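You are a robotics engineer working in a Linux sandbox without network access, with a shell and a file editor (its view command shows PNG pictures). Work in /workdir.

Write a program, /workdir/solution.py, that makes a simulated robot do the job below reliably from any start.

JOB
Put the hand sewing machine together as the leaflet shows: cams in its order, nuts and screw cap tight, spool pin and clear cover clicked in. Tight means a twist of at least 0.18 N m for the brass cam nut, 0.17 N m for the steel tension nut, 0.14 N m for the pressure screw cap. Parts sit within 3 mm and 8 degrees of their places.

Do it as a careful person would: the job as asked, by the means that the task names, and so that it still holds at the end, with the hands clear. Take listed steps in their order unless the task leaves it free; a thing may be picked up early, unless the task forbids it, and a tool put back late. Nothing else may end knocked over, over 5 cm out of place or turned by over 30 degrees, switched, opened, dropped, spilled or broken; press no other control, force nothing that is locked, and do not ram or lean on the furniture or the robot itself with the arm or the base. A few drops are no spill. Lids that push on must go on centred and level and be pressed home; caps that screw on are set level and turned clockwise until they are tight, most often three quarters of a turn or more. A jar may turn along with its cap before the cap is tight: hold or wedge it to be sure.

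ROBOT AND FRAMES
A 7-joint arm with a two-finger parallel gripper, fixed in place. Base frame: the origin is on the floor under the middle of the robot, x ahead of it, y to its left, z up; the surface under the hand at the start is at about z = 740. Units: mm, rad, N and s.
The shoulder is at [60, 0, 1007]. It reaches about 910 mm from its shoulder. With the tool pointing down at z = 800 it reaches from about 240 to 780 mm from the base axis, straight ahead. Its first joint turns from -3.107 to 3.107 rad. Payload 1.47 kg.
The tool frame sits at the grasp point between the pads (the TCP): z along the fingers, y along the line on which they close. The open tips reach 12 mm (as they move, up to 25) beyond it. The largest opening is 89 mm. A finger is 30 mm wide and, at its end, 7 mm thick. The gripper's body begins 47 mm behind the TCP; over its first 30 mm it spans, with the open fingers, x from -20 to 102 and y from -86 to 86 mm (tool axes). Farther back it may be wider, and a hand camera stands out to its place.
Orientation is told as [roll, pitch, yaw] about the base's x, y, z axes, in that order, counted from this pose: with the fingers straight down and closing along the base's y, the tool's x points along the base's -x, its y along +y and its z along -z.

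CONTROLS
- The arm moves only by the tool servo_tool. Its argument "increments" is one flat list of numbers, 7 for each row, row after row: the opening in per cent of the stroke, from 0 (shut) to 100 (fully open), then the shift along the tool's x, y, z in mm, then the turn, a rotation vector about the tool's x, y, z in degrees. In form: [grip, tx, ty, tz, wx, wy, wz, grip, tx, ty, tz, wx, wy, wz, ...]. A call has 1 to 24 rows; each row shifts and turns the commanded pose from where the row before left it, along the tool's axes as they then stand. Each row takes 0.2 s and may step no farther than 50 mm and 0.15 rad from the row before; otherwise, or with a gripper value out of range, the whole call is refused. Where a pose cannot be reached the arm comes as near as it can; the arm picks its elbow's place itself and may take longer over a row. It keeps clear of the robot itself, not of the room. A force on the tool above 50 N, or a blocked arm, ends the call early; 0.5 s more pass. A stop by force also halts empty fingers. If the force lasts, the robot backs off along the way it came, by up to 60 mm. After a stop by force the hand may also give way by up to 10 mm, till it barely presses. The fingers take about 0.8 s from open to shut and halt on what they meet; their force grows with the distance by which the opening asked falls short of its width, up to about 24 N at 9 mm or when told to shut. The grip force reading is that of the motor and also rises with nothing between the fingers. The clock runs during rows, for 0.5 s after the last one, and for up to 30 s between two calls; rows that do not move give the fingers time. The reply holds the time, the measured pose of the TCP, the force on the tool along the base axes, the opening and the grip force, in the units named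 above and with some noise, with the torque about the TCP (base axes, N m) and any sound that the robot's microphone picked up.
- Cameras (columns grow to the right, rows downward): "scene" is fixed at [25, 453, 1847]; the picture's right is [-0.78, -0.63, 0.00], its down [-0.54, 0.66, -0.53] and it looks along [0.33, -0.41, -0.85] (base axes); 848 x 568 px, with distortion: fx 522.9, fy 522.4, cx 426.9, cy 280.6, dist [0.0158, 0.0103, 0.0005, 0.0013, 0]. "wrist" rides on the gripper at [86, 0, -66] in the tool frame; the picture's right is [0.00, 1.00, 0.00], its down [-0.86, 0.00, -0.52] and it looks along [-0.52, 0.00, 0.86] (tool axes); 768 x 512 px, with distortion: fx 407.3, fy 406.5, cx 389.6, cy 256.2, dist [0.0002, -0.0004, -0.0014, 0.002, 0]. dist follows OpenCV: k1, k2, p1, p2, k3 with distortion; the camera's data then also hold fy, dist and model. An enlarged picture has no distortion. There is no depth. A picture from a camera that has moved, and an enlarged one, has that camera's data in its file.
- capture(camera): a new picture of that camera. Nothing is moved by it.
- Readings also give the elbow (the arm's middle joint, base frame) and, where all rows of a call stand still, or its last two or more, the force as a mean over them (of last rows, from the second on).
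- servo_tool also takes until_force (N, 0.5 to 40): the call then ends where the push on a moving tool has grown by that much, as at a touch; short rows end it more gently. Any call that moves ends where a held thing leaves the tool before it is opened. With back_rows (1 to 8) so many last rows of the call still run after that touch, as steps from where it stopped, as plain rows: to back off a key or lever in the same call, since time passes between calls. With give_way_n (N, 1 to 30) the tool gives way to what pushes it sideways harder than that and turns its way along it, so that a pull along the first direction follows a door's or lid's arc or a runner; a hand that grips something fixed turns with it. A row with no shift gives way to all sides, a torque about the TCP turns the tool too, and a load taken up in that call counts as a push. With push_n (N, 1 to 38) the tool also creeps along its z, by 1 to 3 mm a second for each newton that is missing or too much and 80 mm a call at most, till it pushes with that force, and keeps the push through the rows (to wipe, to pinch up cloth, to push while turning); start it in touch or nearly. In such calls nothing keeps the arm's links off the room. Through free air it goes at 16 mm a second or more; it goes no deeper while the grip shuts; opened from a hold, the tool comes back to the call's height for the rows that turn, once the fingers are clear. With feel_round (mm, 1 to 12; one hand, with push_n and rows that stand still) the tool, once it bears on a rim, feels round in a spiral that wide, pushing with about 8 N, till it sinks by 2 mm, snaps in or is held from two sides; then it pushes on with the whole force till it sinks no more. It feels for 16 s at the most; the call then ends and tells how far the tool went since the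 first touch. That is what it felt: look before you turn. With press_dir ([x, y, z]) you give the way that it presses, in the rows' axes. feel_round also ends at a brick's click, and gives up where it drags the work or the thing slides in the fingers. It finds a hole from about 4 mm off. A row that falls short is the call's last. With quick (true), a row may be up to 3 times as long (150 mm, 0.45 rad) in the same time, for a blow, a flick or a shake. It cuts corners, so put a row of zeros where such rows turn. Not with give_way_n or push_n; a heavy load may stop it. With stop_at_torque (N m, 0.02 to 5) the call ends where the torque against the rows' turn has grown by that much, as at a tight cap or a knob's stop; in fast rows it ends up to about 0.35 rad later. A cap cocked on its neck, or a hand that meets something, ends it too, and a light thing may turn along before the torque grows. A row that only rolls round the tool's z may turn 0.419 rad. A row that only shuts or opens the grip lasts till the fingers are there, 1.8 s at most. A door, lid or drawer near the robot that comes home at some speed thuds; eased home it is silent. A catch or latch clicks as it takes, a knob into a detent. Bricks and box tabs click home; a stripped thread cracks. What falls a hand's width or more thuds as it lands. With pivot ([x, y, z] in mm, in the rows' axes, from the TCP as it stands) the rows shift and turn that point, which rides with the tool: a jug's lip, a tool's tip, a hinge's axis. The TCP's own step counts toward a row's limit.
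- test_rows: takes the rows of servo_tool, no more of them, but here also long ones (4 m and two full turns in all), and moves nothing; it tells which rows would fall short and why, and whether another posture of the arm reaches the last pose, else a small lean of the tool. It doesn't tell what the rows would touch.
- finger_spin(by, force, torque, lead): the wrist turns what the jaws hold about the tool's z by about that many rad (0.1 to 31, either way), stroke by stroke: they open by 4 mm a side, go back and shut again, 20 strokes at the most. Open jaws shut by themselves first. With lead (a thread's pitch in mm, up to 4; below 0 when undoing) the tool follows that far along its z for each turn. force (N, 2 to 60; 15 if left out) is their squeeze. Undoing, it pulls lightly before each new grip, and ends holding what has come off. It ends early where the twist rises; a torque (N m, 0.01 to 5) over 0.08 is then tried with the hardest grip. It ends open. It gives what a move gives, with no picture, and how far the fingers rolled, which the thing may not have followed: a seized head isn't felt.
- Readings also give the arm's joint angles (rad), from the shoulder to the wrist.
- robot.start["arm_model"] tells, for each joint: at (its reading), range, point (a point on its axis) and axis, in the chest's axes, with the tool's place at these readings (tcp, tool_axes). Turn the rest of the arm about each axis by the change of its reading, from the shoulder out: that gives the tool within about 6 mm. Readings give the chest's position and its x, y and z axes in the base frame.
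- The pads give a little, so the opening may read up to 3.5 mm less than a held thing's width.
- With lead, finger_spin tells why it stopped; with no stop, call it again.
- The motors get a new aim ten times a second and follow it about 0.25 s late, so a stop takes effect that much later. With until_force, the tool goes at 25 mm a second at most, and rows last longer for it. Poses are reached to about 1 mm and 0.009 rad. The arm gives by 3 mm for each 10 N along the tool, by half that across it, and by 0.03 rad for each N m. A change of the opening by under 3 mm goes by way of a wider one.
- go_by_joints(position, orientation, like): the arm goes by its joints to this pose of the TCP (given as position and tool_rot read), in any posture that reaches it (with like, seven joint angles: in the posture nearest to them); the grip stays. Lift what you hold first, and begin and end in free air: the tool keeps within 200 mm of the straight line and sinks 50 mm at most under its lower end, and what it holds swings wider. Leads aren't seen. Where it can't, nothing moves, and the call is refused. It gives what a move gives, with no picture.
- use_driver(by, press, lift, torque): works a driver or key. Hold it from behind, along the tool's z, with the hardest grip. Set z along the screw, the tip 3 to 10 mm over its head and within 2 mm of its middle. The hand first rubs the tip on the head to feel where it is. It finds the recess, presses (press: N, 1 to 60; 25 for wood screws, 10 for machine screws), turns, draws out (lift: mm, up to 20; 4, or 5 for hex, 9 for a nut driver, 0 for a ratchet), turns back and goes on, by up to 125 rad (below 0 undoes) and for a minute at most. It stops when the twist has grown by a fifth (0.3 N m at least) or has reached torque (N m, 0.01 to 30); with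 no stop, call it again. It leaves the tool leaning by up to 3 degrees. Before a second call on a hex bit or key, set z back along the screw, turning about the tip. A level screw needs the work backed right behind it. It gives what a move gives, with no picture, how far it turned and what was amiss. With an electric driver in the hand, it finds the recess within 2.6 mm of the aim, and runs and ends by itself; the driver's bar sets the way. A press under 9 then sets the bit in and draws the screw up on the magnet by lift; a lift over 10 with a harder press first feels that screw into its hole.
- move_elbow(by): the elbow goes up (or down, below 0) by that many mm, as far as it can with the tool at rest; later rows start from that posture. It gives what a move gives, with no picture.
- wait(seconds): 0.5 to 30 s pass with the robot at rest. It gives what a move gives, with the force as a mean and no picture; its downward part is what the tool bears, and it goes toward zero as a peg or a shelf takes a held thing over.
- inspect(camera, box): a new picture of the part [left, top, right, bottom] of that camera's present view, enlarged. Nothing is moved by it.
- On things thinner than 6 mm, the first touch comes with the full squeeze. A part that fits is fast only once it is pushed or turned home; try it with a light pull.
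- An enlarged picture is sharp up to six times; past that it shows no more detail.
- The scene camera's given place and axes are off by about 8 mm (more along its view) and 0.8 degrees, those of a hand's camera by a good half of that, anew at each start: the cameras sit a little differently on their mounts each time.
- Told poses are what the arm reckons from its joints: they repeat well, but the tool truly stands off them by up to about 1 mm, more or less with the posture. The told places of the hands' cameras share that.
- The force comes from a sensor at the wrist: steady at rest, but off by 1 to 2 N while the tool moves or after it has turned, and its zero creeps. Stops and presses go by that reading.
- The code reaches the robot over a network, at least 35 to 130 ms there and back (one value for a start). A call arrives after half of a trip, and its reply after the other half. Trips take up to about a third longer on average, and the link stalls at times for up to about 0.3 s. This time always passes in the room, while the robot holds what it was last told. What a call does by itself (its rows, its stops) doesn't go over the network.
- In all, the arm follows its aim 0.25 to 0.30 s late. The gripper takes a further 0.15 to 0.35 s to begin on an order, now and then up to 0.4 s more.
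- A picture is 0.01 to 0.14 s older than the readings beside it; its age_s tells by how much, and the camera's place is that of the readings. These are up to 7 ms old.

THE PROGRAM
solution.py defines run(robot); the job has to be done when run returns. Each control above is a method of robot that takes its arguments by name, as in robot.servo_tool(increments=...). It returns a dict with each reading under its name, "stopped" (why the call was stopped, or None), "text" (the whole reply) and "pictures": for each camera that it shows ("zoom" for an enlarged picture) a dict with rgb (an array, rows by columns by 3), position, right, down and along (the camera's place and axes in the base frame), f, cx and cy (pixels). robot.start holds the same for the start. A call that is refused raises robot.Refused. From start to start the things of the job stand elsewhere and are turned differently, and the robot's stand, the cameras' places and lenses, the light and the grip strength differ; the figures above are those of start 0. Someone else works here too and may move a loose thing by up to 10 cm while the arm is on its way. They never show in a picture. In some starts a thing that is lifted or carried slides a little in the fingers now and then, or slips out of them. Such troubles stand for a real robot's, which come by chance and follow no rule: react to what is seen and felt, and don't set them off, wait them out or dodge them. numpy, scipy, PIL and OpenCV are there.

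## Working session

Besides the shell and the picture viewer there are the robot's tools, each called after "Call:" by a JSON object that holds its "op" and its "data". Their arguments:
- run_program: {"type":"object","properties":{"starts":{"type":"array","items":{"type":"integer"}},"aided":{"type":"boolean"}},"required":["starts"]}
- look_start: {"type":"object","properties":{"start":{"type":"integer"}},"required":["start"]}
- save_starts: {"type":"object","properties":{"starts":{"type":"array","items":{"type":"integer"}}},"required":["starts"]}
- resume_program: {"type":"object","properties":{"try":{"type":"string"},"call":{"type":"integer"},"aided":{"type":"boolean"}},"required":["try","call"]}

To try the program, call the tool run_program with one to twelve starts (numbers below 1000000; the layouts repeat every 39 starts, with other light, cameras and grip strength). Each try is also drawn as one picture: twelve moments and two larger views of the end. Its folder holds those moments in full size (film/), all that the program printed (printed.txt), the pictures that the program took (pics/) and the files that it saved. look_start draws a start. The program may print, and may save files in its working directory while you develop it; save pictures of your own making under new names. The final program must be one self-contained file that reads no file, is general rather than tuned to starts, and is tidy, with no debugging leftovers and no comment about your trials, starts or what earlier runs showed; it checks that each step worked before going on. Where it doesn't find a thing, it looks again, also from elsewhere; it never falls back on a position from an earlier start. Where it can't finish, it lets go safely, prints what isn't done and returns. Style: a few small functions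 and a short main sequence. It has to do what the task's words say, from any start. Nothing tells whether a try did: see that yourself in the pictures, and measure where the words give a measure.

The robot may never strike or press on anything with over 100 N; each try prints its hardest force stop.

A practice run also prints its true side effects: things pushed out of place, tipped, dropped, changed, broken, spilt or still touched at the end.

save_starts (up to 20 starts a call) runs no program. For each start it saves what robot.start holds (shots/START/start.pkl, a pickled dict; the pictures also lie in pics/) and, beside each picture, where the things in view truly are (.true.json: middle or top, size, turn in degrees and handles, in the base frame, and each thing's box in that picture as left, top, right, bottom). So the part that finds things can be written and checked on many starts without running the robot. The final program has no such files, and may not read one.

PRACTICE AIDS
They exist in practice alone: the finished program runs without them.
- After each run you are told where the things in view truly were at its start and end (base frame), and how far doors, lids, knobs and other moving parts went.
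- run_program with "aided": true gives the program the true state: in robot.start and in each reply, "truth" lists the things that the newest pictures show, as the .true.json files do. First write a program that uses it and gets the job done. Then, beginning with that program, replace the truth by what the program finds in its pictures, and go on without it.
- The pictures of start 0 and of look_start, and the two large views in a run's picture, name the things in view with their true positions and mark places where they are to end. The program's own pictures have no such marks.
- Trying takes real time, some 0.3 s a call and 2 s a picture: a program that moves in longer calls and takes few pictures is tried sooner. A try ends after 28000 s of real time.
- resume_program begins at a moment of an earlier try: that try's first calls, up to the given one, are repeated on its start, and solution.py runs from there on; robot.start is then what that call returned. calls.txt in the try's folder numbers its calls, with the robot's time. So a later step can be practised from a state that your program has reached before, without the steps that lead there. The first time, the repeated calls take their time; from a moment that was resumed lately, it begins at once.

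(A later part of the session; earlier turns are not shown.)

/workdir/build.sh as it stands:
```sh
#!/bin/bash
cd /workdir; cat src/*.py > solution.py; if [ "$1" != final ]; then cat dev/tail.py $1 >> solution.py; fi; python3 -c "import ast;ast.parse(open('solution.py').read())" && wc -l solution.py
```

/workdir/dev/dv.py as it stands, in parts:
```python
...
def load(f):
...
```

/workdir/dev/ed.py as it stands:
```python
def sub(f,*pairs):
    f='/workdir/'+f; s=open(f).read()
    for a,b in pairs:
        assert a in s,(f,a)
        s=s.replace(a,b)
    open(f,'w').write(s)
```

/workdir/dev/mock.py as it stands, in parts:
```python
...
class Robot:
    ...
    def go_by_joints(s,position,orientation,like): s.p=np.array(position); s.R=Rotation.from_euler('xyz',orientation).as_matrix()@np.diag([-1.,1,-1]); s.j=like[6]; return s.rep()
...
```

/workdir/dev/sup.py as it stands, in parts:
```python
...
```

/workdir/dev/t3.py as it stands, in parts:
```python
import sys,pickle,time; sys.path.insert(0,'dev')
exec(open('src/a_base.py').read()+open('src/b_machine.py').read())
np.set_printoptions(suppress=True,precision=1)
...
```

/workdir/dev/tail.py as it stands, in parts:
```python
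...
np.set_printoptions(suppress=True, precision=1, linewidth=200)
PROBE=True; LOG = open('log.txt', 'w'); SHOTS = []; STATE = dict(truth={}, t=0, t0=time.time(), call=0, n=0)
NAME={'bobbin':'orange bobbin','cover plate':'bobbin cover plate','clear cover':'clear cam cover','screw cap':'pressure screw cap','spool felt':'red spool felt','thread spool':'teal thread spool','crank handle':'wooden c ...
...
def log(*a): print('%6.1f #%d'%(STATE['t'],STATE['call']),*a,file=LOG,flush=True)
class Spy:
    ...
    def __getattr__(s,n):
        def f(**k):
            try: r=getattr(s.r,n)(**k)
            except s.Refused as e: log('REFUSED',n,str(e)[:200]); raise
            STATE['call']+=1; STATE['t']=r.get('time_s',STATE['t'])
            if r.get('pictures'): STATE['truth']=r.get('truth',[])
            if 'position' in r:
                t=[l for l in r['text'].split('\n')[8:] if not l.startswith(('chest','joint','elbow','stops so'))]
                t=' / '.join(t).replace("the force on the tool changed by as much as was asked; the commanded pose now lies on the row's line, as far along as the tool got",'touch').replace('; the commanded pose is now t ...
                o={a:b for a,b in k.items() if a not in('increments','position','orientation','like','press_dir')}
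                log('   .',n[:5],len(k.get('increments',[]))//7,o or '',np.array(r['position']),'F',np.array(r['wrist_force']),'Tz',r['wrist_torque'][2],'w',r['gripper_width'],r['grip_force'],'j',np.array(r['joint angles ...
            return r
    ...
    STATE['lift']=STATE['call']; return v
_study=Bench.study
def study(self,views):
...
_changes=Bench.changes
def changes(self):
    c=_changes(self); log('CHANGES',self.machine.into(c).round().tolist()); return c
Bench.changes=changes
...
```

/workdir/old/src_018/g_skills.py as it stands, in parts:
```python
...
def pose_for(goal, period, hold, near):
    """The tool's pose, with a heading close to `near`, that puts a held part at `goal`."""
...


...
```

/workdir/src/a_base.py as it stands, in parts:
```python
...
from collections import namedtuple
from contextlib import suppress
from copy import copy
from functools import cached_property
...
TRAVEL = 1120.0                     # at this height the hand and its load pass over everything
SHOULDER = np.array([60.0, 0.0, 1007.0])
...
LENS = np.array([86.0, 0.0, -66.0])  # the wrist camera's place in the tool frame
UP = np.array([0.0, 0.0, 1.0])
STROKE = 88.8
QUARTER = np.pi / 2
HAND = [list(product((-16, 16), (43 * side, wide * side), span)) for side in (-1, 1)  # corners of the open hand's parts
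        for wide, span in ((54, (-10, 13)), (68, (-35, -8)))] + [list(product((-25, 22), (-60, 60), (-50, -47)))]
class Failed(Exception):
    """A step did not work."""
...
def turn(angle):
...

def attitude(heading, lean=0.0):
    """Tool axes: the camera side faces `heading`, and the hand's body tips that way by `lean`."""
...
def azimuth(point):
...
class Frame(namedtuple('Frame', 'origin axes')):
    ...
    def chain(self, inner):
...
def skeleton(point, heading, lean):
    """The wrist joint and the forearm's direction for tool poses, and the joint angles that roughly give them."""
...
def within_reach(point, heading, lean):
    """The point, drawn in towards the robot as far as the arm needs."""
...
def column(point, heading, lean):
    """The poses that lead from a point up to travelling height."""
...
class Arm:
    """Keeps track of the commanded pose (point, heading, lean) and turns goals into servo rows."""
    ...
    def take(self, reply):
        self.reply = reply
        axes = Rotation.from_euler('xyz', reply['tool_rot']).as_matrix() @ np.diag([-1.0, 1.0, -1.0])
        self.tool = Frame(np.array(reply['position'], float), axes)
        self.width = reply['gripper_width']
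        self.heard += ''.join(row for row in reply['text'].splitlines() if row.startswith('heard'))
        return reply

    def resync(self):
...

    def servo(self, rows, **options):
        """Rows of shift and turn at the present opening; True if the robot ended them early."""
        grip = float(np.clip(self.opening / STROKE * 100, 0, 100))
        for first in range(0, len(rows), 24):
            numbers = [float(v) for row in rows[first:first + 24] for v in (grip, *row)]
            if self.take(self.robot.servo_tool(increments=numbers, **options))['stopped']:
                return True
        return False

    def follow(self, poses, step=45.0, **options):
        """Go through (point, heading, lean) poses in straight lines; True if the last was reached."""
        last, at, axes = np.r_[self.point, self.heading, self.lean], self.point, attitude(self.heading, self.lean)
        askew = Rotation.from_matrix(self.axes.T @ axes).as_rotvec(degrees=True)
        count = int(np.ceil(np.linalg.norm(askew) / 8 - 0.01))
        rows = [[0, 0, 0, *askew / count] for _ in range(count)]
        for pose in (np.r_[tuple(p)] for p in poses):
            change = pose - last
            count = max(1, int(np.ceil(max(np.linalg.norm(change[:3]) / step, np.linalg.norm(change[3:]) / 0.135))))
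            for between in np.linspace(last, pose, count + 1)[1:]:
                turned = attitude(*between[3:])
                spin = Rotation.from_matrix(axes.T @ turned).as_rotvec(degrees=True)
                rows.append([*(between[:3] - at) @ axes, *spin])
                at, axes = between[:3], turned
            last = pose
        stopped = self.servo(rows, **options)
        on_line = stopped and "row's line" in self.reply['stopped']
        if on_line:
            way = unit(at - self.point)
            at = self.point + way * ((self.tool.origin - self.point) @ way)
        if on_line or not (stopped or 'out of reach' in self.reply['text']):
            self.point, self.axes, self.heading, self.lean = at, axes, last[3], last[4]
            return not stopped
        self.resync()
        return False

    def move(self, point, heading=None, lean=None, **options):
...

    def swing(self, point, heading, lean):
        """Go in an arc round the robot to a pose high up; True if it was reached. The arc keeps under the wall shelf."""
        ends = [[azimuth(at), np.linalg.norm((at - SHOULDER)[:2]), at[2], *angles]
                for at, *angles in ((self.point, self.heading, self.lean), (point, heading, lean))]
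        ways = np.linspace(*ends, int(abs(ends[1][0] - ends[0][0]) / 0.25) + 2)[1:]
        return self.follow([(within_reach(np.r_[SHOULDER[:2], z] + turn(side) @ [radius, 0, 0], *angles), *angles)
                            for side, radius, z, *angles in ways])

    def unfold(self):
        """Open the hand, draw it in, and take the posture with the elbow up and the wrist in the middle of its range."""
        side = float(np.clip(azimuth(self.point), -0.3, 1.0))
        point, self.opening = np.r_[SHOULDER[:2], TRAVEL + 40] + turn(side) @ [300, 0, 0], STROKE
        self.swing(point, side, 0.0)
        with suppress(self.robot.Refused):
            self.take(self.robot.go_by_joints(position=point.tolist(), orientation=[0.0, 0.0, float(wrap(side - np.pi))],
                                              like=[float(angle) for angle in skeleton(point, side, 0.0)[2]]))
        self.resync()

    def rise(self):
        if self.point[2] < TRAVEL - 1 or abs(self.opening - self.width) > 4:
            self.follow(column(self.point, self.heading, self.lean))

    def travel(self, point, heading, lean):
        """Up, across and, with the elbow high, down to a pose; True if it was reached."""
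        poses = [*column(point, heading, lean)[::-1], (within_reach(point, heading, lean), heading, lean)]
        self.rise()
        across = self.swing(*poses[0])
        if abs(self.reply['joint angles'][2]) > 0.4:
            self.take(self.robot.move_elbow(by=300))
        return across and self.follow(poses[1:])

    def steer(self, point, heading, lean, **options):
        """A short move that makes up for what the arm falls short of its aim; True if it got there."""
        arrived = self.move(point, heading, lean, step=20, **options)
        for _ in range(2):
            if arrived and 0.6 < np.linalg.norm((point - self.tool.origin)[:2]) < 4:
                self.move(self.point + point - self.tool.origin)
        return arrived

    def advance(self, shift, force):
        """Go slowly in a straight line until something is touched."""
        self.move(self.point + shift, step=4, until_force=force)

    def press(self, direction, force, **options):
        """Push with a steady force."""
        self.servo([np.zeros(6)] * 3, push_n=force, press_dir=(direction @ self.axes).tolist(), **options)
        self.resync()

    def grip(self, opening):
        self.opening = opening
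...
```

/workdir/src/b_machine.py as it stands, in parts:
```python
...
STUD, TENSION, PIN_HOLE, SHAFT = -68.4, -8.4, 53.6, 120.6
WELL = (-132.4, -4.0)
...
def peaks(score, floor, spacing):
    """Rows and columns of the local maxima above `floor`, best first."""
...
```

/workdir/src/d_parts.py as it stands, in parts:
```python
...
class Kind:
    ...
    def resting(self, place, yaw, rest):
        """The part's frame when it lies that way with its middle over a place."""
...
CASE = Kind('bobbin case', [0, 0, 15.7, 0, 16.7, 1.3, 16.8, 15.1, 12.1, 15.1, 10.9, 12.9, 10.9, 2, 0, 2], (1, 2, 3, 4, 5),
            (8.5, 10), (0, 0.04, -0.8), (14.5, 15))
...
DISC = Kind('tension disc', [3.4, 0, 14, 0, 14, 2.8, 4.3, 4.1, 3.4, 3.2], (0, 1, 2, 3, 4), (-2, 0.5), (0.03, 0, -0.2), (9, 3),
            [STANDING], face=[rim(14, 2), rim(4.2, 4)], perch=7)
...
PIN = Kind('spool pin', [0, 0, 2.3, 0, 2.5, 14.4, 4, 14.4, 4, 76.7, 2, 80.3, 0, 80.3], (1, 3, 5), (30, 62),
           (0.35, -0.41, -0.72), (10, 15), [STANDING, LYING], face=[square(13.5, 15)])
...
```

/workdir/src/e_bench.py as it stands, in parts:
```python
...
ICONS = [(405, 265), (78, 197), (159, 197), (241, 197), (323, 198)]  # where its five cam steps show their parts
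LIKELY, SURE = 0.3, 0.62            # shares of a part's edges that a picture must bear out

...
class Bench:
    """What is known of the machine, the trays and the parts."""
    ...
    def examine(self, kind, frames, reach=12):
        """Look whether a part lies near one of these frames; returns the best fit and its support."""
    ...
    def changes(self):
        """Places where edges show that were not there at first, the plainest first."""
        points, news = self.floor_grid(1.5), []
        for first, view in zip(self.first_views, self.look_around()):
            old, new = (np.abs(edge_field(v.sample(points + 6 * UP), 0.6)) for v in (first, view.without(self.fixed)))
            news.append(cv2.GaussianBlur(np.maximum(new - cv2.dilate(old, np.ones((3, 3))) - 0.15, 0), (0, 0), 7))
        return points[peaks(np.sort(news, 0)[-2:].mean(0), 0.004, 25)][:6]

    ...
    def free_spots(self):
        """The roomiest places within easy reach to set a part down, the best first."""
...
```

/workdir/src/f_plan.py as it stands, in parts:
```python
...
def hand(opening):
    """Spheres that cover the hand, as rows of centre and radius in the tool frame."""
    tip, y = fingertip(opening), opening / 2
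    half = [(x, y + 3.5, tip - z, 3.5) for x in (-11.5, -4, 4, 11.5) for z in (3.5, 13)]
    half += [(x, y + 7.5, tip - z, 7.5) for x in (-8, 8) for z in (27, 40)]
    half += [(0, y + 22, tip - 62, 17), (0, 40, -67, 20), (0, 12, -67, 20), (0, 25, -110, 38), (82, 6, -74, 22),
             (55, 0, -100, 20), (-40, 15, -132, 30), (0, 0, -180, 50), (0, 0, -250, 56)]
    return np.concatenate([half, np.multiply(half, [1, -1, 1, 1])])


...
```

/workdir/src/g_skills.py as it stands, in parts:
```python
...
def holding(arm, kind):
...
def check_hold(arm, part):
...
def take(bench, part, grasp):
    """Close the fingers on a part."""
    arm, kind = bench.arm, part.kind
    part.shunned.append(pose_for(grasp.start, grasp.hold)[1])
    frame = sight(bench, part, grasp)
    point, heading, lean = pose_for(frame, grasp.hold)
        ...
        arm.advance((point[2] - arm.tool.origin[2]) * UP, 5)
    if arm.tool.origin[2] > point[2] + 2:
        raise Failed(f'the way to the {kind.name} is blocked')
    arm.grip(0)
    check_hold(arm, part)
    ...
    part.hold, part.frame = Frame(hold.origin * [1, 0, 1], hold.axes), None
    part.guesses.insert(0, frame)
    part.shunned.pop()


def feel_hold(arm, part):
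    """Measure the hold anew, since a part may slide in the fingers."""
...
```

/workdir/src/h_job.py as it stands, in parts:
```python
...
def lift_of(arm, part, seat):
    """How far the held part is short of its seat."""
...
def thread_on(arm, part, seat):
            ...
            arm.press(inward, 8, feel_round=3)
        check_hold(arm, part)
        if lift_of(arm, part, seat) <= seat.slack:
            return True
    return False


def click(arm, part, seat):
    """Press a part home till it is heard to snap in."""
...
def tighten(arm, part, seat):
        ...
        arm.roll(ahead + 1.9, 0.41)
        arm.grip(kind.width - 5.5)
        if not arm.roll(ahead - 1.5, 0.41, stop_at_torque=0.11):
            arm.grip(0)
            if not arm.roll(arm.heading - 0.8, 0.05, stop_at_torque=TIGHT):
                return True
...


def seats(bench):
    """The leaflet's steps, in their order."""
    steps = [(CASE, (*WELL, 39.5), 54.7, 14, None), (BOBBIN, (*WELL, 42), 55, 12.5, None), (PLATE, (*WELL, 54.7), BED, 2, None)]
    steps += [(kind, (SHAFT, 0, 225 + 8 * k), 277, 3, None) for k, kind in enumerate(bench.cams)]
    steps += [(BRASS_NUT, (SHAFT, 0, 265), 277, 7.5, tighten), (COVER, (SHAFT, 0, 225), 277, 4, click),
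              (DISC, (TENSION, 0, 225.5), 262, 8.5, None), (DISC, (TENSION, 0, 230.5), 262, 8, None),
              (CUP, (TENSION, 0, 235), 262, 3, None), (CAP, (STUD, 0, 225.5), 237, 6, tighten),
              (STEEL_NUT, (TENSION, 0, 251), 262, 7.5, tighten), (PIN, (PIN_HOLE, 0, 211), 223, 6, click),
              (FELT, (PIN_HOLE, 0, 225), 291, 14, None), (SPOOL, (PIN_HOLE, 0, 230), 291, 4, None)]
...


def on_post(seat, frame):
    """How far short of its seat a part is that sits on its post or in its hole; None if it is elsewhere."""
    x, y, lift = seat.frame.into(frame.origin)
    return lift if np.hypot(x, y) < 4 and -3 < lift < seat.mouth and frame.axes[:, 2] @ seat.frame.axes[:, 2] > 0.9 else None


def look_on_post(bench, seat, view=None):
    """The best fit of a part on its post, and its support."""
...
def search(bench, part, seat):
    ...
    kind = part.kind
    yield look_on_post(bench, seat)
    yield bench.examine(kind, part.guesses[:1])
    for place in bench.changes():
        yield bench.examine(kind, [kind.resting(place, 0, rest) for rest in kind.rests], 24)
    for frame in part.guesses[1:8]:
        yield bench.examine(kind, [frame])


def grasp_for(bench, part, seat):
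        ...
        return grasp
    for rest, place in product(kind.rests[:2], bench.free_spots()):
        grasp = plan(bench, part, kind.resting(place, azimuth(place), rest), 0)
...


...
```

View /workdir/v/a.jpg

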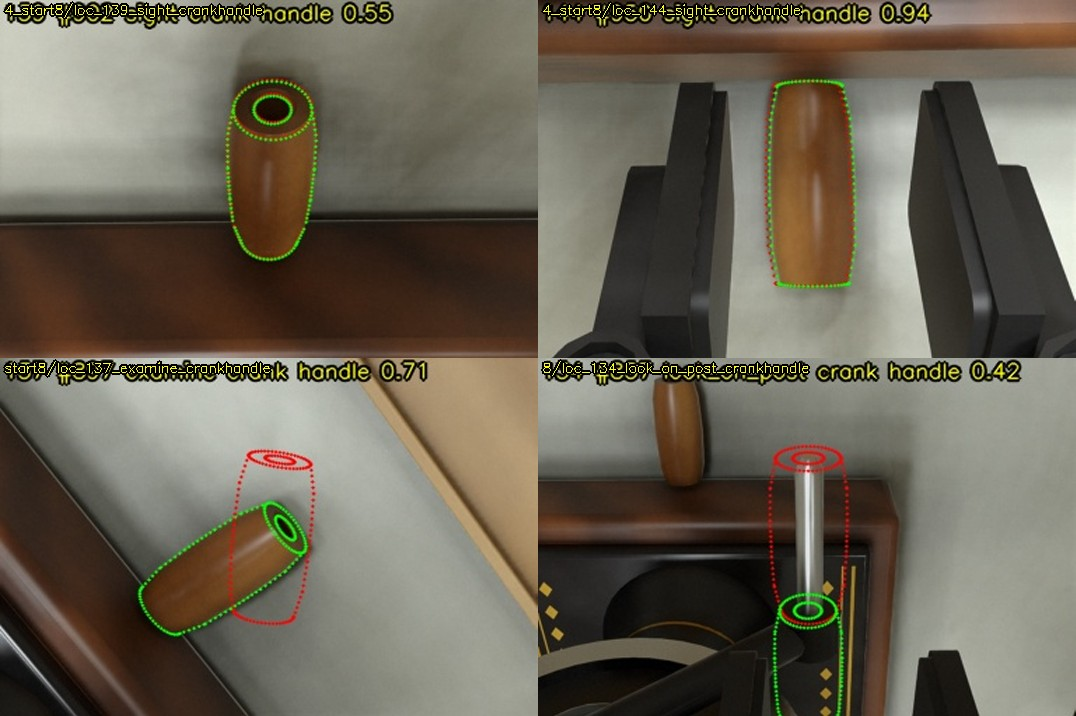

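```bash
cd /workdir; cat dev/dv.py; python3 - <<'E'
import pickle,numpy as np
np.set_printoptions(suppress=True,precision=2,linewidth=200)
for s in range(0,39,2):
    d=pickle.load(open(f'shots/{s}/start.pkl','rb')); print(s,np.round(d['position']),np.array(d['tool_rot']),np.array(d['joint angles']))
print([ (j['range']) for j in d['arm_model']['joints']] if 'joints' in d['arm_model'] else d['arm_model'])
E
python3 dev/sup.py 024 022 | grep -v "stock\|feel_hold" | cut -c1-200
```

```text
import sys,pickle,time,glob,json,os
sys.path.insert(0,'/workdir/dev')
import numpy as np, cv2
np.set_printoptions(suppress=True,precision=2,linewidth=170)
def load(f):
    d=json.load(open(f[:-4]+'.json')); d['rgb']=cv2.imread(f)[:,:,::-1].copy(); return d
def sheet(ims,cols,out):
    h=max(i.shape[0] for i in ims); w=max(i.shape[1] for i in ims); rows=(len(ims)+cols-1)//cols
    M=np.zeros((rows*h,cols*w,3),np.uint8)
    for k,i in enumerate(ims): M[k//cols*h:k//cols*h+i.shape[0],k%cols*w:k%cols*w+i.shape[1]]=i
    cv2.imwrite(out,M[:,:,::-1],[1,88])
def u8(x): return np.ascontiguousarray(np.clip(np.nan_to_num(x),0,255).astype(np.uint8))
def label(im,t,at=(2,12),col=(255,255,0),s=0.4):
    cv2.putText(im,t,at,0,s,(0,0,0),3,cv2.LINE_AA); cv2.putText(im,t,at,0,s,col,1,cv2.LINE_AA); return im
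def dots(im,q,col=(0,255,0),r=10):
    for p in np.reshape(q,(-1,2)): cv2.circle(im,(int(p[0]*16),int(p[1]*16)),r,col,-1,cv2.LINE_AA,4)
    return im
def source(*names): return ''.join(open(f).read() for f in sorted(glob.glob('/workdir/src/*.py')) if not names or os.path.basename(f)[0] in names)
def mount0(G): return G['Frame'](np.array([86,0,-66.4]),G['Rotation'].from_matrix(np.array([[0,1,0],[-.856,0,-.517],[-.517,0,.856]]).T).as_matrix())
def views(d,mount=None,G=None):
    m=json.load(open(d+'/truth.json'))['meta']; fs=sorted(glob.glob(d+'/pics/*_wrist.png'))[1:]
    return [G['View'](load(f),G['Frame'](np.array(k[0]),np.array(k[1])),mount or mount0(G)) for f,k in zip(fs,m)]
def surveys(G):
    for d,(m,M) in pickle.load(open('/workdir/dev/cal1.pkl','rb')).items():
        yield d,views('/workdir/'+d,G['Frame'](*m),G),G['Frame'](*M),json.load(open('/workdir/'+d+'/truth.json'))['truth']
0 [ 351. -301. 1155.] [0. 0. 0.] [-0.43 -0.17 -0.32  1.67 -0.05  1.63  2.39]
2 [ 377.  275. 1200.] [ 0. -0.  0.] [ 0.71 -0.1   0.01  1.48  0.    1.76 -2.43]
4 [ 310.  239. 1223.] [ 0.  0. -0.] [ 0.76 -0.31  0.    1.61  0.    1.84 -2.38]
6 [  78.  456. 1179.] [ 0.  0. -0.] [ 1.53  0.    0.    1.43  0.    1.72 -1.61]
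8 [ 402.   91. 1164.] [ 0. -0.  0.] [ 1.44 -0.61 -0.75  1.81 -0.41  1.78 -2.44]
10 [ 391.   17. 1218.] [0. 0. 0.] [-1.63 -0.86  0.74  1.6   0.65  2.14  2.44]
12 [ 380.  -96. 1214.] [ 0.  0. -0.] [-0.68 -0.38  0.27  1.68  0.1   1.83  2.74]
14 [ 390.  -26. 1224.] [ 0.  0. -0.] [-1.74 -0.82  0.75  1.57  0.63  2.14  2.35]
16 [ 330.  350. 1187.] [ 0.  0. -0.] [ 0.9  -0.04  0.01  1.45  0.    1.74 -2.23]
18 [ 352.  196. 1240.] [0. 0. 0.] [ 1.05 -0.28 -0.34  1.5  -0.1   1.9  -2.45]
20 [ 304.  101. 1242.] [0. 0. 0.] [ 1.29 -0.63 -0.44  1.68 -0.28  2.03 -2.34]
22 [ 408.  166. 1139.] [0. 0. 0.] [ 1.21 -0.36 -0.59  1.84 -0.2   1.61 -2.5 ]
24 [ 381.  262. 1204.] [0. 0. 0.] [ 0.67 -0.11  0.02  1.47  0.    1.78 -2.46]
26 [ 371. -276. 1194.] [0. 0. 0.] [-0.5  -0.12 -0.2   1.51 -0.02  1.75  2.44]
28 [ 417. -178. 1162.] [0. 0. 0.] [-0.78 -0.23  0.26  1.71  0.06  1.65  2.62]
30 [ 370. -279. 1205.] [0. 0. 0.] [-0.47 -0.11 -0.24  1.46 -0.02  1.78  2.43]
32 [ 423.  156. 1140.] [0. 0. 0.] [ 1.61 -0.48 -0.88  1.79 -0.36  1.67 -2.39]
34 [ 320.   13. 1168.] [0. 0. 0.] [ 1.1  -0.85 -0.5   2.   -0.39  1.91 -2.53]
36 [ 385.   71. 1181.] [ 0.  0. -0.] [ 1.38 -0.65 -0.69  1.8  -0.41  1.85 -2.46]
38 [ 419.   50. 1195.] [0. 0. 0.] [ 1.38 -0.53 -0.8   1.66 -0.39  1.85 -2.6 ]
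{'at': [1.37794, -0.53407, -0.79814, 1.65876, -0.38868, 1.85354, -2.60037], 'range': [[-3.05433, 3.05433], [-2.02458, 2.05949], [-3.05433, 3.05433], [-0.05236, 3.15905], [-3.05433, 3.05433], [-1.65806, 3.10669], [-3.05433, 3.05433]], 'point': [[60.0, 0.0, 0.0], [60.0, 0.0, 0.0], [31.4, -146.4, 252.2], [74.4, -122.6, 270.8], [354.4, 11.2, 435.1], [354.4, 11.2, 435.1], [419.4, 50.4, 338.0]], 'axis': [[0.0, 0.0, 1.0], [-0.9815, 0.1917, 0.0], [-0.0976, -0.4996, 0.8607], [-0.567, 0.7387, 0.3645], [0.8234, 0.4945, 0.2784], [-0.515, 0.8572, 0.0006], [-0.0008, 0.0002, -1.0]], 'slides': [False, False, False, False, False, False, False], 'tcp': [419.3, 50.4, 188.2], 'tool_axes': [[-1.0, 0.0002, 0.0008], [0.0002, 1.0, 0.0002], [-0.0008, 0.0002, -1.0]]}
crank handle
    before .29(-51) .25(-51)
    sight .55 .55 .57 .58 .59 .60 .63 .69 .75
    post .42(-51) .31(-51) .31(-51) .35(-51) .32(-52) .28(-52) .31(-52) .32(-52) .38(-51) .84(-1) .88(-0) .82(0)
    after .91(-1)
steel tension nut
    before .49(-12) .40(-12) .37(-11)
    sight .75 .82 .82 .82 .82 .83 .86
    post .49(-12) .80(-0) .00(0) .00(0) .00(0) .00(0) .00(0) .00(0) .00(0) .00(0) .00(0) .74(0) .78(1) .51(-12) .79(1)
    after .75(-0) .77(0)
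clear cover
    before .15(-23) .17(-30) .16(-34)
    sight .51 .59 .62 .63 .73
    post .66(0) .69(0) .62(0) .66(0) .65(0)
    after .61(0) .66(0) .62(0)
tension disc
    before .22(-4) .80(-5) .29(-2) .76(-4) .25(0) .77(-3)
    sight .89 .91 .92 .92 .93 .93 .93 .93 .94
    post .80(1) .79(0) .81(1) .79(0) .74(1) .76(1) .79(2) .82(1) .78(1) .80(2)
    after .79(1) .83(1) .76(2) .67(2) .73(2) .83(1)
thread spool
    before .17(-54) .25(-56)
    sight .85 .91 .93 .96
    post .89(0) .91(1) .93(1) .92(-1)
    after .86(1) .90(2)
spool pin
    before .12(2) .18(1)
    sight .68 .82 .83 .85 .90
    post .78(3) .49(4) .76(2) .63(2) .52(-1)
    after .56(2) .42(-0)
spool felt
    before .28(-0) .23(-0)
    sight .91 .93 .96 .98
    post .70(1) .67(1) .64(1) .72(-0)
    after .74(2) .72(0)
brass cam nut
    before .16(-10) .13(-10) .12(-3) .12(-5)
    sight .78 .79 .79 .82 .85 .85
    post .15(-9) .16(-9) .16(-9) .15(-10) .17(-9) .14(-9) .18(-10) .15(-2) .82(1) .76(0) .79(-0) .15(-11) .11(-11) .09(-11) .12(-11) .13(-11)
    after .80(1) .73(0) .78(0)
cam
    before .35(5) .43(-4) .52(-12) .50(6) .50(-2) .36(6) .45(-6) .53(-11) .48(5) .53(-2) .41(3) .55(-8) .53(-14) .49(4) .54(-4) .37(4)
    sight .77 .81 .82 .84 .87 .88 .88 .89 .89
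    post .64(0) .75(2) .75(-1) .73(1) .92(0) .65(0) .75(1) .71(0) .76(1) .88(0) .65(1) .58(-8) .67(0) .76(1) .82(1) .89(-0)
    after .71(-0) .81(0) .69(0) .84(1) .90(-0) .67(0) .72(2) .77(1) .84(2) .90(0) .67(-0) .74(0) .80(-1) .84(1) .93(-1) .75(-0)
bobbin
    before .38(-1) .39(-3) .31(-1) .32(-2)
    sight .75 .84 .91 .91 .92 .93 .94 .95
    post .62(-1) .36(-4) .40(-3) .87(0) .70(-2) .32(-3) .85(1) .61(2) .63(0) .65(0) .65(-1)
    after .69(1) .68(1) .71(-2) .68(2)
cover plate
    before .39(0) .46(1) .46(2) .50(2)
    post .48(1) .74(-1) .46(0) .62(-1) .67(-1) .48(1) .49(2) .46(1) .48(1) .49(2) .79(-0) .69(-0) .68(-1) .58(-0)
    sight .11 .17 .43 .75 .78 .80 .85 .87 .89
    after .77(-0) .77(-1) .75(-1) .48(1)
screw cap
    before .15(-5) .17(-5) .20(-3)
    sight .64 .64 .74 .77 .80
    post .78(0) .80(1) .79(0) .77(2) .78(1)
    after .73(0) .82(1) .75(0)
spring cup
    before .52(-16) .50(-14) .49(-14)
    sight .89 .94 .95 .95 .98
    post .89(-0) .89(0) .85(-0) .84(2) .59(1)
    after .86(0) .88(-0) .86(-0)
bobbin case
    before .29(-3) .31(-3) .33(-3) .33(0)
    sight .87 .89 .90 .90 .91 .91 .93 .93 .94
    post .74(-0) .27(-4) .75(-1) .78(-1) .72(-1) .77(-1) .72(-1) .30(-3) .71(-1) .70(-2)
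    after .79(-1) .73(-2) .77(-0) .68(0)
```

```bash
cd /workdir; cp -r src old/src_024; cat > /tmp/e1.py <<'E'
import sys; sys.path.insert(0,'/workdir/dev')
from ed import sub
s=open('/workdir/src/a_base.py').read()
a=s.index('    def swing(self'); b=s.index('    def advance(self')
new='''    def swing(self, point, heading, lean):
        """Go in an arc round the robot to a pose high up, and arrive with the elbow raised; True if it was reached."""
        ends = np.array([[azimuth(at), np.linalg.norm((at - SHOULDER)[:2]), at[2], *angles]
                         for at, *angles in ((self.point, self.heading, self.lean), (point, heading, lean))])
        stages = int(np.linalg.norm((ends[1] - ends[0]) * [1.2, 0, 0, 0.4 + np.abs(ends[:, 4]).max(), 1.3])) + 1
        for side, radius, z, *angles in np.linspace(*ends, stages + 1)[1:]:
            point, axes = within_reach(np.r_[SHOULDER[:2], z] + turn(side) @ [radius, 0, 0], *angles), attitude(*angles)
            try:
                self.take(self.robot.go_by_joints(position=point.tolist(), like=list(map(float, skeleton(point, *angles)[2])),
                                                  orientation=Rotation.from_matrix(axes @ DOWNWARD).as_euler('xyz').tolist()))
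                arrived = self.arrive(point, *angles)
            except self.robot.Refused:
                arrived = self.move(point, *angles)
        return arrived

    def unfold(self):
        """Open the hand, draw it in, and bring the wrist to the middle of its range."""
        side = float(np.clip(azimuth(self.point), -0.3, 1.0))
        point, self.opening = np.r_[SHOULDER[:2], TRAVEL + 40] + turn(side) @ [300, 0, 0], STROKE
        self.move(point, side, 0.0)
        self.swing(point, side, 0.0)

    def rise(self):
        if self.point[2] < TRAVEL - 3 or abs(self.opening - self.width) > 4:
            self.follow(column(self.point, self.heading, self.lean))

    def travel(self, point, heading, lean):
        """Up, across and down to a pose; True if it was reached."""
        poses = [*column(point, heading, lean)[::-1], (within_reach(point, heading, lean), heading, lean)]
        self.rise()
        return self.point[2] > TRAVEL - 30 and self.swing(*poses[0]) and self.follow(poses[1:])

    def steer(self, point, heading, lean, **options):
        """A short move that makes up for what the arm falls short of its aim; True if it got there."""
        arrived = self.move(point, heading, lean, step=20, **options)
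        for _ in range(2):
            if arrived and np.linalg.norm(point - self.tool.origin) > 0.6:
                arrived = self.move(self.point + point - self.tool.origin, **options)
        return arrived

'''
open('/workdir/src/a_base.py','w').write(s[:a]+new+s[b:])
sub('src/a_base.py',
('from contextlib import suppress\n',''),
("UP = np.array([0.0, 0.0, 1.0])\n","UP = np.array([0.0, 0.0, 1.0])\nDOWNWARD = np.diag([-1.0, 1.0, -1.0])  # the tool's axes at zero roll, pitch and yaw\nGIVE = 0.3                          # mm that the arm yields to each newton\n"),
(".as_matrix() @ np.diag([-1.0, 1.0, -1.0])",".as_matrix() @ DOWNWARD"),
('''        if on_line or not (stopped or 'out of reach' in self.reply['text']):
            self.point, self.axes, self.heading, self.lean = at, axes, last[3], last[4]
            return not stopped
        self.resync()
        return False
''','''        if on_line or not (stopped or 'out of reach' in self.reply['text']):
            return self.arrive(at, *last[3:]) and not stopped
        self.resync()
        return False
'''),
('''    def servo(self, rows''','''    def arrive(self, point, heading, lean):
        """Take a pose for the commanded one as far as the readings agree with it; True if the tool is there."""
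        astray = np.linalg.norm(point - self.tool.origin)
        self.point, self.axes, self.heading, self.lean = point if astray < 3 else self.tool.origin, attitude(heading, lean), heading, lean
        if astray > 12:
            self.resync()
        return astray <= 12

    def servo(self, rows'''),
('''press_dir=(direction @ self.axes).tolist(), **options)
        self.resync()
''','''press_dir=(direction @ self.axes).tolist(), **options)
        self.resync()
        self.point = self.point + GIVE * force * direction
'''))
sub('src/f_plan.py',('(0, y + 22, tip - 62, 17)','(0, y + 26, tip - 62, 18)'))
sub('dev/tail.py',("PROBE=True","PROBE=False"),("'j',np.array(r['joint angles'])[[2,4,6]]","'j',np.array(r['joint angles'])"),
("_study=Bench.study","""_arrive=Arm.arrive
def arrive(self,point,heading,lean):
    e=self.tool.origin-point; a=np.degrees(Rotation.from_matrix(self.tool.axes@attitude(heading,lean).T).magnitude())
    if np.linalg.norm(e)>2 or a>1.2: log('     astray',e,'deg %.1f'%a)
    return _arrive(self,point,heading,lean)
Arm.arrive=arrive
_study=Bench.study"""))
E
python3 /tmp/e1.py; ./build.sh
```

```text
1385 solution.py
```

```bash
cd /workdir; cat > /tmp/e2.py <<'E'
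import sys; sys.path.insert(0,'/workdir/dev')
from ed import sub
sub('src/e_bench.py',
("LIKELY, SURE = 0.3, 0.62            # shares","LIKELY, CLEAR, SURE = 0.33, 0.55, 0.65  # shares"),
("    def changes(self):","    def changes(self, kind):"),
('''            news.append(cv2.GaussianBlur(np.maximum(new - cv2.dilate(old, np.ones((3, 3))) - 0.15, 0), (0, 0), 7))
        return points[peaks(np.sort(news, 0)[-2:].mean(0), 0.004, 25)][:6]''',
'''            fresh = np.maximum(new - cv2.dilate(old, np.ones((3, 3))) - 0.15, 0)
            news.append(cv2.GaussianBlur(fresh, (0, 0), 4 + kind.radius / 3))
        return points[peaks(np.sort(news, 0)[-2:].mean(0), 0.002, 25)][:6]'''))
sub('src/g_skills.py',
("    if arm.tool.origin[2] > point[2] + 2:","    if arm.tool.origin[2] > point[2] + min(2 + kind.height / 8, 5):"),
('''    check_hold(arm, part)
    if not arrived:
        raise Failed(f'the {part.kind.name} could not be carried there')
    feel_hold(arm, part)
    arm.steer(*pose_for(goal, part.hold))
    check_hold(arm, part)
''','''    if arrived and holding(arm, part.kind):
        feel_hold(arm, part)
        arrived = arm.steer(*pose_for(goal, part.hold))
    check_hold(arm, part)
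    if not arrived:
        raise Failed(f'the {part.kind.name} could not be carried there')
'''))
sub('src/h_job.py',
('''        if lift_of(arm, part, seat) <= seat.slack:
            return True
''','''        if lift_of(arm, part, seat) <= seat.slack:
            return on_post(seat, arm.tool.chain(part.hold)) is not None
'''),
('''        arm.grip(kind.width - 5.5)
''','''        arm.grip(kind.width - 5.5)
        if not holding(arm, kind):
            break
'''),
("(CASE, (*WELL, 39.5), 54.7, 14, None)","(CASE, (*WELL, 39), 54.7, 14.5, None)"),
("(DISC, (TENSION, 0, 225.5), 262, 8.5, None), (DISC, (TENSION, 0, 230.5), 262, 8, None)","(DISC, (TENSION, 0, 226), 262, 8, None), (DISC, (TENSION, 0, 231), 262, 7.5, None)"),
("(PIN, (PIN_HOLE, 0, 211), 223, 6, click)","(PIN, (PIN_HOLE, 0, 212.5), 223, 4.5, click)"),
("-3 < lift < seat.mouth","-2.8 < lift < seat.mouth"),
('''    yield look_on_post(bench, seat)
''','''    frame, support = look_on_post(bench, seat)
    yield frame, support * (support > CLEAR or part.fast)
'''),
('''    for place in bench.changes():
        yield bench.examine(kind, [kind.resting(place, 0, rest) for rest in kind.rests], 24)''',
'''    for place in bench.changes(kind):
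        yield bench.examine(kind, [kind.resting(place, 0, rest) for rest in kind.rests], 14 + 0.3 * max(kind.width, kind.height))'''),
("product(kind.rests[:2], bench.free_spots())","product(kind.rests, bench.free_spots())"),
)
sub('src/g_skills.py',
('''    part.shunned.append(pose_for(grasp.start, grasp.hold)[1])
''','''    part.guesses.insert(0, part.frame)
    part.shunned.append(pose_for(grasp.start, grasp.hold)[1])
'''),
("    part.guesses.insert(0, frame)\n    part.shunned.pop()","    part.guesses[0] = frame\n    part.shunned.pop()"))
sub('dev/tail.py',("def changes(self):\n    c=_changes(self)","def changes(self,kind):\n    c=_changes(self,kind)"))
E
python3 /tmp/e2.py; ./build.sh; export OMP_NUM_THREADS=1; timeout 500 python3 dev/mock.py 2>&1 | tail -15 | cut -c1-300
```

```text
1390 solution.py
Traceback (most recent call last):
  File "/workdir/dev/mock.py", line 29, in <module>
    r=Robot(); run(r); print('calls',r.n,'locate s',np.round(T,1))
               ~~~^^^
  File "<string>", line 1281, in run
  File "/workdir/dev/mock.py", line 23, in init
    B.take_stock(); B.first_views=B.look_around(); print(B.changes())
                                                         ~~~~~~~~~^^
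TypeError: Bench.changes() missing 1 required positional argument: 'kind'
```

```bash
cd /workdir; sed -i 's/B.changes()/B.changes(PLATE)/' dev/mock.py; sed -i 's/part.guesses\[1:8\]/part.guesses[-7:]/' src/h_job.py; ./build.sh; export OMP_NUM_THREADS=1; (timeout 550 python3 dev/mock.py 2>&1 | tail -15 | cut -c1-300) & (timeout 550 python3 dev/t26.py 0 2>&1 | cut -c1-200); wait
```

```text
1390 solution.py
[]
the machine is put together
calls 459 locate s [0.1 1.1 0.1 0.1 0.1 0.1 0.1 0.1 0.  0.4 0.4 0.4 0.1 0.4 0.5 0.  0.1 0.4 0.1 0.1 0.1 0.1 0.  0.1 0.  0.1 0.2 0.1 0.1 0.3 0.7 0.1 0.2 0.6 0.1 0.2 0.5 0.1 0.2 0.4 0.1 0.2
 0.3 0.1 0.1 0.1 0.1 0.1 0.1 0.1 0.1 0.1 0.1 0.1 0.1 0.1 0.1 0.1 0.1 0.1 0.1 0.1 0.1 0.1 0.1 0.1 0.1 0.1 0.1 0.1 0.1 0.1 0.1 0.1 0.2 0.1]
start0 plan 2.0 route 0.9 bobse 0.3/0.3, bobin 0.2/0.2, covte 0.3/0.3, redam 0.1/0.1, braut 0.1/0.1, steut -0.2/-0.2, spoin -0.1/-0.1 
      15 15 15 15 15 15 15 15 15 15 15 15 15 15 15 15 15 15 0
start10 plan 2.1 route 1.0 bobse 0.2/0.2, bobin 0.2/0.2, covte 0.3/0.3, yelam -0.5/-0.5, whiam -0.2/-0.2, gream -0.2/-0.2, braut 0.1/0.1, sprup -0.1/-0.1 
      15 30 15 15 15 15 15 15 -- 15 15 15 15 15 15 15 15 15 0
start2 plan 2.7 route 1.0 bobse 0.2/0.2, bobin 0.3/0.3, covte 0.3/0.3, braut 0.1/0.1, steut -0.4/-0.4 
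      15 15 15 15 15 15 15 15 15 15 15 15 15 15 15 15 15 15 0
start4 plan 2.5 route 1.6 bobse 0.2/0.2, bobin 0.3/0.3, covte 0.3/0.3, yelam -0.2/-0.2, whiam -0.1/-0.1, braut 0.1/0.1 
      15 15 15 15 15 15 15 15 15 15 15 15 15 15 15 15 15 15 0
start6 plan 2.4 route 1.4 bobse 0.2/0.2, bobin 0.3/0.3, covte 0.3/0.3, bluam -0.2/-0.2, yelam -0.2/-0.2, gream -0.1/-0.1 
      30 15 15 15 15 15 15 15 15 15 15 15 15 15 15 15 15 15 0
start8 plan 2.5 route 1.3 bobse 0.2/0.2, bobin 0.6/0.6, covte 0.3/0.3, braut -0.3/-0.3, sprup -0.2/-0.2, spoin -0.1/-0.1 
      15 15 15 15 15 15 15 15 15 15 15 15 15 15 15 15 15 15 0
start13 plan 2.3 route 1.4 bobse 0.2/0.2, bobin 0.3/0.3, covte 0.3/0.3 
      15 15 15 15 15 15 15 15 15 15 15 15 15 15 15 15 15 15 0
start21 plan 2.5 route 1.2 bobse 0.2/0.2, bobin 0.3/0.3, covte 0.3/0.3, steut -0.1/-0.1 
      15 15 15 15 15 15 15 15 15 15 15 15 15 15 15 15 15 15 0
start27 plan 2.4 route 1.2 bobse 0.2/0.2, bobin 0.3/0.3, covte 0.3/0.3, redam 0.2/0.2, braut 0.1/0.1 
      15 15 15 15 15 15 15 15 15 15 15 15 15 15 15 15 15 15 0
start35 plan 2.3 route 1.2 bobse 0.2/0.2, bobin 0.2/0.2, covte 0.3/0.3 
      15 30 15 15 15 15 15 15 15 15 15 15 15 15 15 15 15 15 0
start24 plan 2.4 route 1.2 bobse 0.2/0.2, bobin 0.3/0.3, covte 0.3/0.3 
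      15 15 15 15 15 15 15 15 15 15 15 15 15 15 15 15 15 15 0
```

Call:
{"op": "run_program", "data": {"starts": [3,10,1,8], "aided": true}}

```text
start 3: the program ran to its end; ended at 407 s after 266 calls; force stops 0; side effects: none; picture: runs/025_start3/film.png
truly, at the start (base frame, mm): bobbin case middle [168.0, 582.0, 756.0], turned -39.0 degrees; orange bobbin middle [280.0, 267.0, 746.0], turned -157.0 degrees; bobbin cover plate middle [256.0, 601.0, 758.0], turned -43.0 degrees; blue stitch cam middle [90.0, 531.0, 753.0], turned -157.0 degrees; yellow stitch cam middle [238.0, 705.0, 753.0], turned -43.0 degrees; red stitch cam middle [30.0, 630.0, 744.0], turned -81.0 degrees; white stitch cam middle [195.0, 658.0, 753.0], turned -43.0 degrees; green stitch cam middle [93.0, 705.0, 744.0], turned -132.0 degrees; tension disc middle [548.0, 56.0, 758.0], turned -45.0 degrees; tension disc middle [593.0, 101.0, 758.0], turned -45.0 degrees; spring cup middle [189.0, 537.0, 757.0], turned 131.0 degrees; red spool felt middle [639.0, 146.0, 758.0], turned -45.0 degrees; teal thread spool middle [675.0, 216.0, 777.0], turned -8.0 degrees; wooden crank handle middle [607.0, -4.0, 761.0], turned 135.0 degrees; brass cam nut middle [654.0, 395.0, 747.0], turned 62.0 degrees; clear cam cover middle [698.0, 87.0, 779.0], turned -45.0 degrees
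truly, at the end (base frame, mm): bobbin case middle [162.0, 625.0, 756.0], turned -42.0 degrees; orange bobbin middle [280.0, 267.0, 746.0], turned -157.0 degrees; bobbin cover plate middle [256.0, 601.0, 758.0], turned -43.0 degrees; blue stitch cam middle [90.0, 531.0, 753.0], turned -157.0 degrees; yellow stitch cam middle [238.0, 705.0, 753.0], turned -43.0 degrees; red stitch cam middle [30.0, 630.0, 744.0], turned -81.0 degrees; white stitch cam middle [195.0, 658.0, 753.0], turned -43.0 degrees; green stitch cam middle [93.0, 705.0, 744.0], turned -132.0 degrees; tension disc middle [548.0, 56.0, 758.0], turned -45.0 degrees; tension disc middle [593.0, 101.0, 758.0], turned -45.0 degrees; spring cup middle [189.0, 537.0, 757.0], turned 131.0 degrees; red spool felt middle [639.0, 146.0, 758.0], turned -45.0 degrees; teal thread spool middle [675.0, 216.0, 777.0], turned -8.0 degrees; wooden crank handle middle [607.0, -4.0, 761.0], turned 135.0 degrees; brass cam nut middle [654.0, 395.0, 747.0], turned 62.0 degrees; clear cam cover middle [698.0, 87.0, 779.0], turned -45.0 degrees
trying again: the bobbin case is not in the fingers
trying again: the bobbin case is not where it was seen
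trying again: the bobbin case is not where it was seen
trying again: the bobbin case is not where it was seen
trying again: the bobbin case is not where it was seen
trying again: the bobbin case is not where it was seen
trying again: the bobbin case is not where it was seen
trying again: the bobbin case is not where it was seen
trying again: the bobbin case is not where it was seen
not fitted: bobbin case, bobbin, cover plate, blue cam, yellow cam, red cam, white cam, green cam, brass cam nut, clear cover, tension disc, tension disc, spring cup, screw cap, steel tension nut, spool pin, spool felt, thread spool, crank handle

start 10: the program ran to its end; ended at 1090 s after 672 calls; force stops 0; side effects: none; picture: runs/025_start10/film.png
truly, at the start (base frame, mm): bobbin case middle [53.0, 667.0, 756.0], turned -149.0 degrees; orange bobbin middle [187.0, 374.0, 746.0], turned -101.0 degrees; bobbin cover plate middle [166.0, 666.0, 758.0], turned 93.0 degrees; blue stitch cam middle [-43.0, 701.0, 744.0], turned -141.0 degrees; yellow stitch cam middle [193.0, 802.0, 753.0], turned -44.0 degrees; red stitch cam middle [16.0, 616.0, 753.0], turned -44.0 degrees; white stitch cam middle [355.0, 674.0, 744.0], turned -125.0 degrees; green stitch cam middle [31.0, 741.0, 744.0], turned 149.0 degrees; tension disc middle [477.0, 126.0, 758.0], turned -45.0 degrees; tension disc middle [523.0, 172.0, 758.0], turned -45.0 degrees; spring cup middle [108.0, 724.0, 757.0], turned 0.0 degrees; red spool felt middle [568.0, 217.0, 758.0], turned -45.0 degrees; teal thread spool middle [690.0, 223.0, 777.0], turned 76.0 degrees; wooden crank handle middle [537.0, 67.0, 761.0], turned 136.0 degrees; brass cam nut middle [586.0, 427.0, 747.0], turned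 16.0 degrees; clear cam cover middle [627.0, 158.0, 779.0], turned -45.0 degrees
truly, at the end (base frame, mm): bobbin cover plate middle [258.0, 564.0, 803.0], turned 45.0 degrees; blue stitch cam middle [440.0, 387.0, 969.0], turned -135.0 degrees; yellow stitch cam middle [440.0, 388.0, 977.0], turned -45.0 degrees; red stitch cam middle [440.0, 388.0, 985.0], turned -45.0 degrees; white stitch cam middle [440.0, 387.0, 993.0], turned -135.0 degrees; green stitch cam middle [440.0, 388.0, 1001.0], turned 45.0 degrees; tension disc middle [349.0, 479.0, 967.0], turned -8.0 degrees; tension disc middle [349.0, 479.0, 972.0], turned -17.0 degrees; spring cup middle [348.0, 479.0, 983.0], turned -30.0 degrees; red spool felt middle [392.0, 435.0, 967.0], turned 23.0 degrees; teal thread spool middle [392.0, 435.0, 998.0], turned 116.0 degrees; wooden crank handle middle [471.0, 275.0, 879.0], turned -135.0 degrees; brass cam nut middle [440.0, 387.0, 1011.0], turned 6.0 degrees; clear cam cover middle [440.0, 387.0, 996.0], turned -15.0 degrees; steel tension nut middle [349.0, 479.0, 997.0], turned -25.0 degrees; pressure screw cap middle [306.0, 521.0, 977.0], turned -55.0 degrees
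trying again: the blue cam is not in the fingers
the machine is put together

start 1: the program ran to its end; ended at 1156 s after 709 calls; force stops 0; side effects: none; picture: runs/025_start1/film.png
truly, at the start (base frame, mm): bobbin case middle [172.0, 377.0, 747.0], turned 180.0 degrees; orange bobbin middle [492.0, 627.0, 746.0], turned -22.0 degrees; bobbin cover plate middle [262.0, 613.0, 758.0], turned -45.0 degrees; blue stitch cam middle [43.0, 645.0, 744.0], turned 147.0 degrees; yellow stitch cam middle [144.0, 604.0, 753.0], turned 94.0 degrees; red stitch cam middle [106.0, 536.0, 753.0], turned 118.0 degrees; white stitch cam middle [111.0, 709.0, 744.0], turned 35.0 degrees; green stitch cam middle [219.0, 566.0, 753.0], turned 125.0 degrees; tension disc middle [548.0, 56.0, 758.0], turned -45.0 degrees; tension disc middle [593.0, 101.0, 758.0], turned -45.0 degrees; spring cup middle [329.0, 268.0, 748.0], turned 143.0 degrees; red spool felt middle [639.0, 146.0, 758.0], turned -45.0 degrees; teal thread spool middle [759.0, 199.0, 777.0], turned 37.0 degrees; wooden crank handle middle [607.0, -4.0, 761.0], turned 135.0 degrees; brass cam nut middle [433.0, 128.0, 747.0], turned -177.0 degrees; clear cam cover middle [698.0, 87.0, 779.0], turned -45.0 degrees
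truly, at the end (base frame, mm): bobbin cover plate middle [329.0, 493.0, 803.0], turned -45.0 degrees; blue stitch cam middle [511.0, 317.0, 969.0], turned 45.0 degrees; yellow stitch cam middle [511.0, 317.0, 977.0], turned 45.0 degrees; red stitch cam middle [511.0, 317.0, 985.0], turned 45.0 degrees; white stitch cam middle [510.0, 317.0, 993.0], turned -45.0 degrees; green stitch cam middle [511.0, 317.0, 1001.0], turned 45.0 degrees; tension disc middle [420.0, 408.0, 967.0], turned -4.0 degrees; tension disc middle [420.0, 408.0, 972.0], turned -26.0 degrees; spring cup middle [419.0, 408.0, 983.0], turned 143.0 degrees; red spool felt middle [639.0, 146.0, 758.0], turned -45.0 degrees; teal thread spool middle [759.0, 199.0, 777.0], turned 37.0 degrees; wooden crank handle middle [607.0, -4.0, 761.0], turned 136.0 degrees; brass cam nut middle [511.0, 317.0, 1011.0], turned -163.0 degrees; clear cam cover middle [511.0, 317.0, 996.0], turned -16.0 degrees; steel tension nut middle [722.0, 159.0, 756.0], turned 141.0 degrees; pressure screw cap middle [315.0, 509.0, 812.0], turned -179.0 degrees
trying again: the white cam is not in the fingers
trying again: the clear cover does not go on
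trying again: the screw cap is not in the fingers
trying again: the screw cap is not in the fingers
trying again: the screw cap is not in the fingers
trying again: the screw cap is not in the fingers
trying again: the screw cap is not in the fingers
trying again: the screw cap is not in the fingers
trying again: the screw cap is not in the fingers
trying again: the screw cap is not in the fingers
trying again: the screw cap is not in the fingers
not fitted: screw cap, steel tension nut, spool pin, spool felt, thread spool, crank handle

start 8: the program ran to its end; ended at 2086 s after 1146 calls; force stops 0; side effects: none; picture: runs/025_start8/film.png
truly, at the start (base frame, mm): bobbin case middle [61.0, 451.0, 756.0], turned -124.0 degrees; orange bobbin middle [191.0, 790.0, 746.0], turned -122.0 degrees; bobbin cover plate middle [227.0, 578.0, 758.0], turned -45.0 degrees; blue stitch cam middle [54.0, 659.0, 744.0], turned -148.0 degrees; yellow stitch cam middle [142.0, 592.0, 753.0], turned 79.0 degrees; red stitch cam middle [171.0, 499.0, 753.0], turned 170.0 degrees; white stitch cam middle [83.0, 546.0, 753.0], turned 41.0 degrees; green stitch cam middle [-39.0, 549.0, 744.0], turned -42.0 degrees; tension disc middle [513.0, 21.0, 758.0], turned -45.0 degrees; tension disc middle [558.0, 66.0, 758.0], turned -45.0 degrees; spring cup middle [509.0, 605.0, 748.0], turned 118.0 degrees; red spool felt middle [603.0, 111.0, 758.0], turned -45.0 degrees; teal thread spool middle [735.0, 110.0, 777.0], turned -129.0 degrees; wooden crank handle middle [572.0, -39.0, 761.0], turned 135.0 degrees; brass cam nut middle [799.0, 95.0, 747.0], turned 136.0 degrees; clear cam cover middle [663.0, 52.0, 779.0], turned -45.0 degrees
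truly, at the end (base frame, mm): bobbin cover plate middle [294.0, 458.0, 803.0], turned -45.0 degrees; blue stitch cam middle [476.0, 282.0, 969.0], turned 135.0 degrees; yellow stitch cam middle [475.0, 281.0, 977.0], turned 46.0 degrees; red stitch cam middle [475.0, 281.0, 985.0], turned 45.0 degrees; white stitch cam middle [475.0, 281.0, 993.0], turned -45.0 degrees; green stitch cam middle [475.0, 281.0, 1001.0], turned -135.0 degrees; tension disc middle [384.0, 373.0, 972.0], turned -4.0 degrees; spring cup middle [384.0, 373.0, 983.0], turned 108.0 degrees; red spool felt middle [603.0, 111.0, 758.0], turned -45.0 degrees; teal thread spool middle [735.0, 109.0, 777.0], turned -129.0 degrees; wooden crank handle middle [572.0, -39.0, 761.0], turned 135.0 degrees; brass cam nut middle [475.0, 281.0, 1011.0], turned 177.0 degrees; clear cam cover middle [475.0, 281.0, 996.0], turned -15.0 degrees; steel tension nut middle [384.0, 373.0, 997.0], turned -119.0 degrees; pressure screw cap middle [342.0, 415.0, 977.0], turned -75.0 degrees; spool pin middle [736.0, 128.0, 764.0], turned 6.0 degrees
trying again: the bobbin case is not in the fingers
trying again: the spool pin does not go on
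trying again: the spool pin cannot be grasped
trying again: the spool pin cannot be grasped
trying again: the spool pin cannot be grasped
trying again: the spool pin cannot be grasped
trying again: the spool pin cannot be grasped
trying again: the spool pin cannot be grasped
trying again: the spool pin cannot be grasped
trying again: the spool pin cannot be grasped
not fitted: spool pin, spool felt, thread spool, crank handle
```

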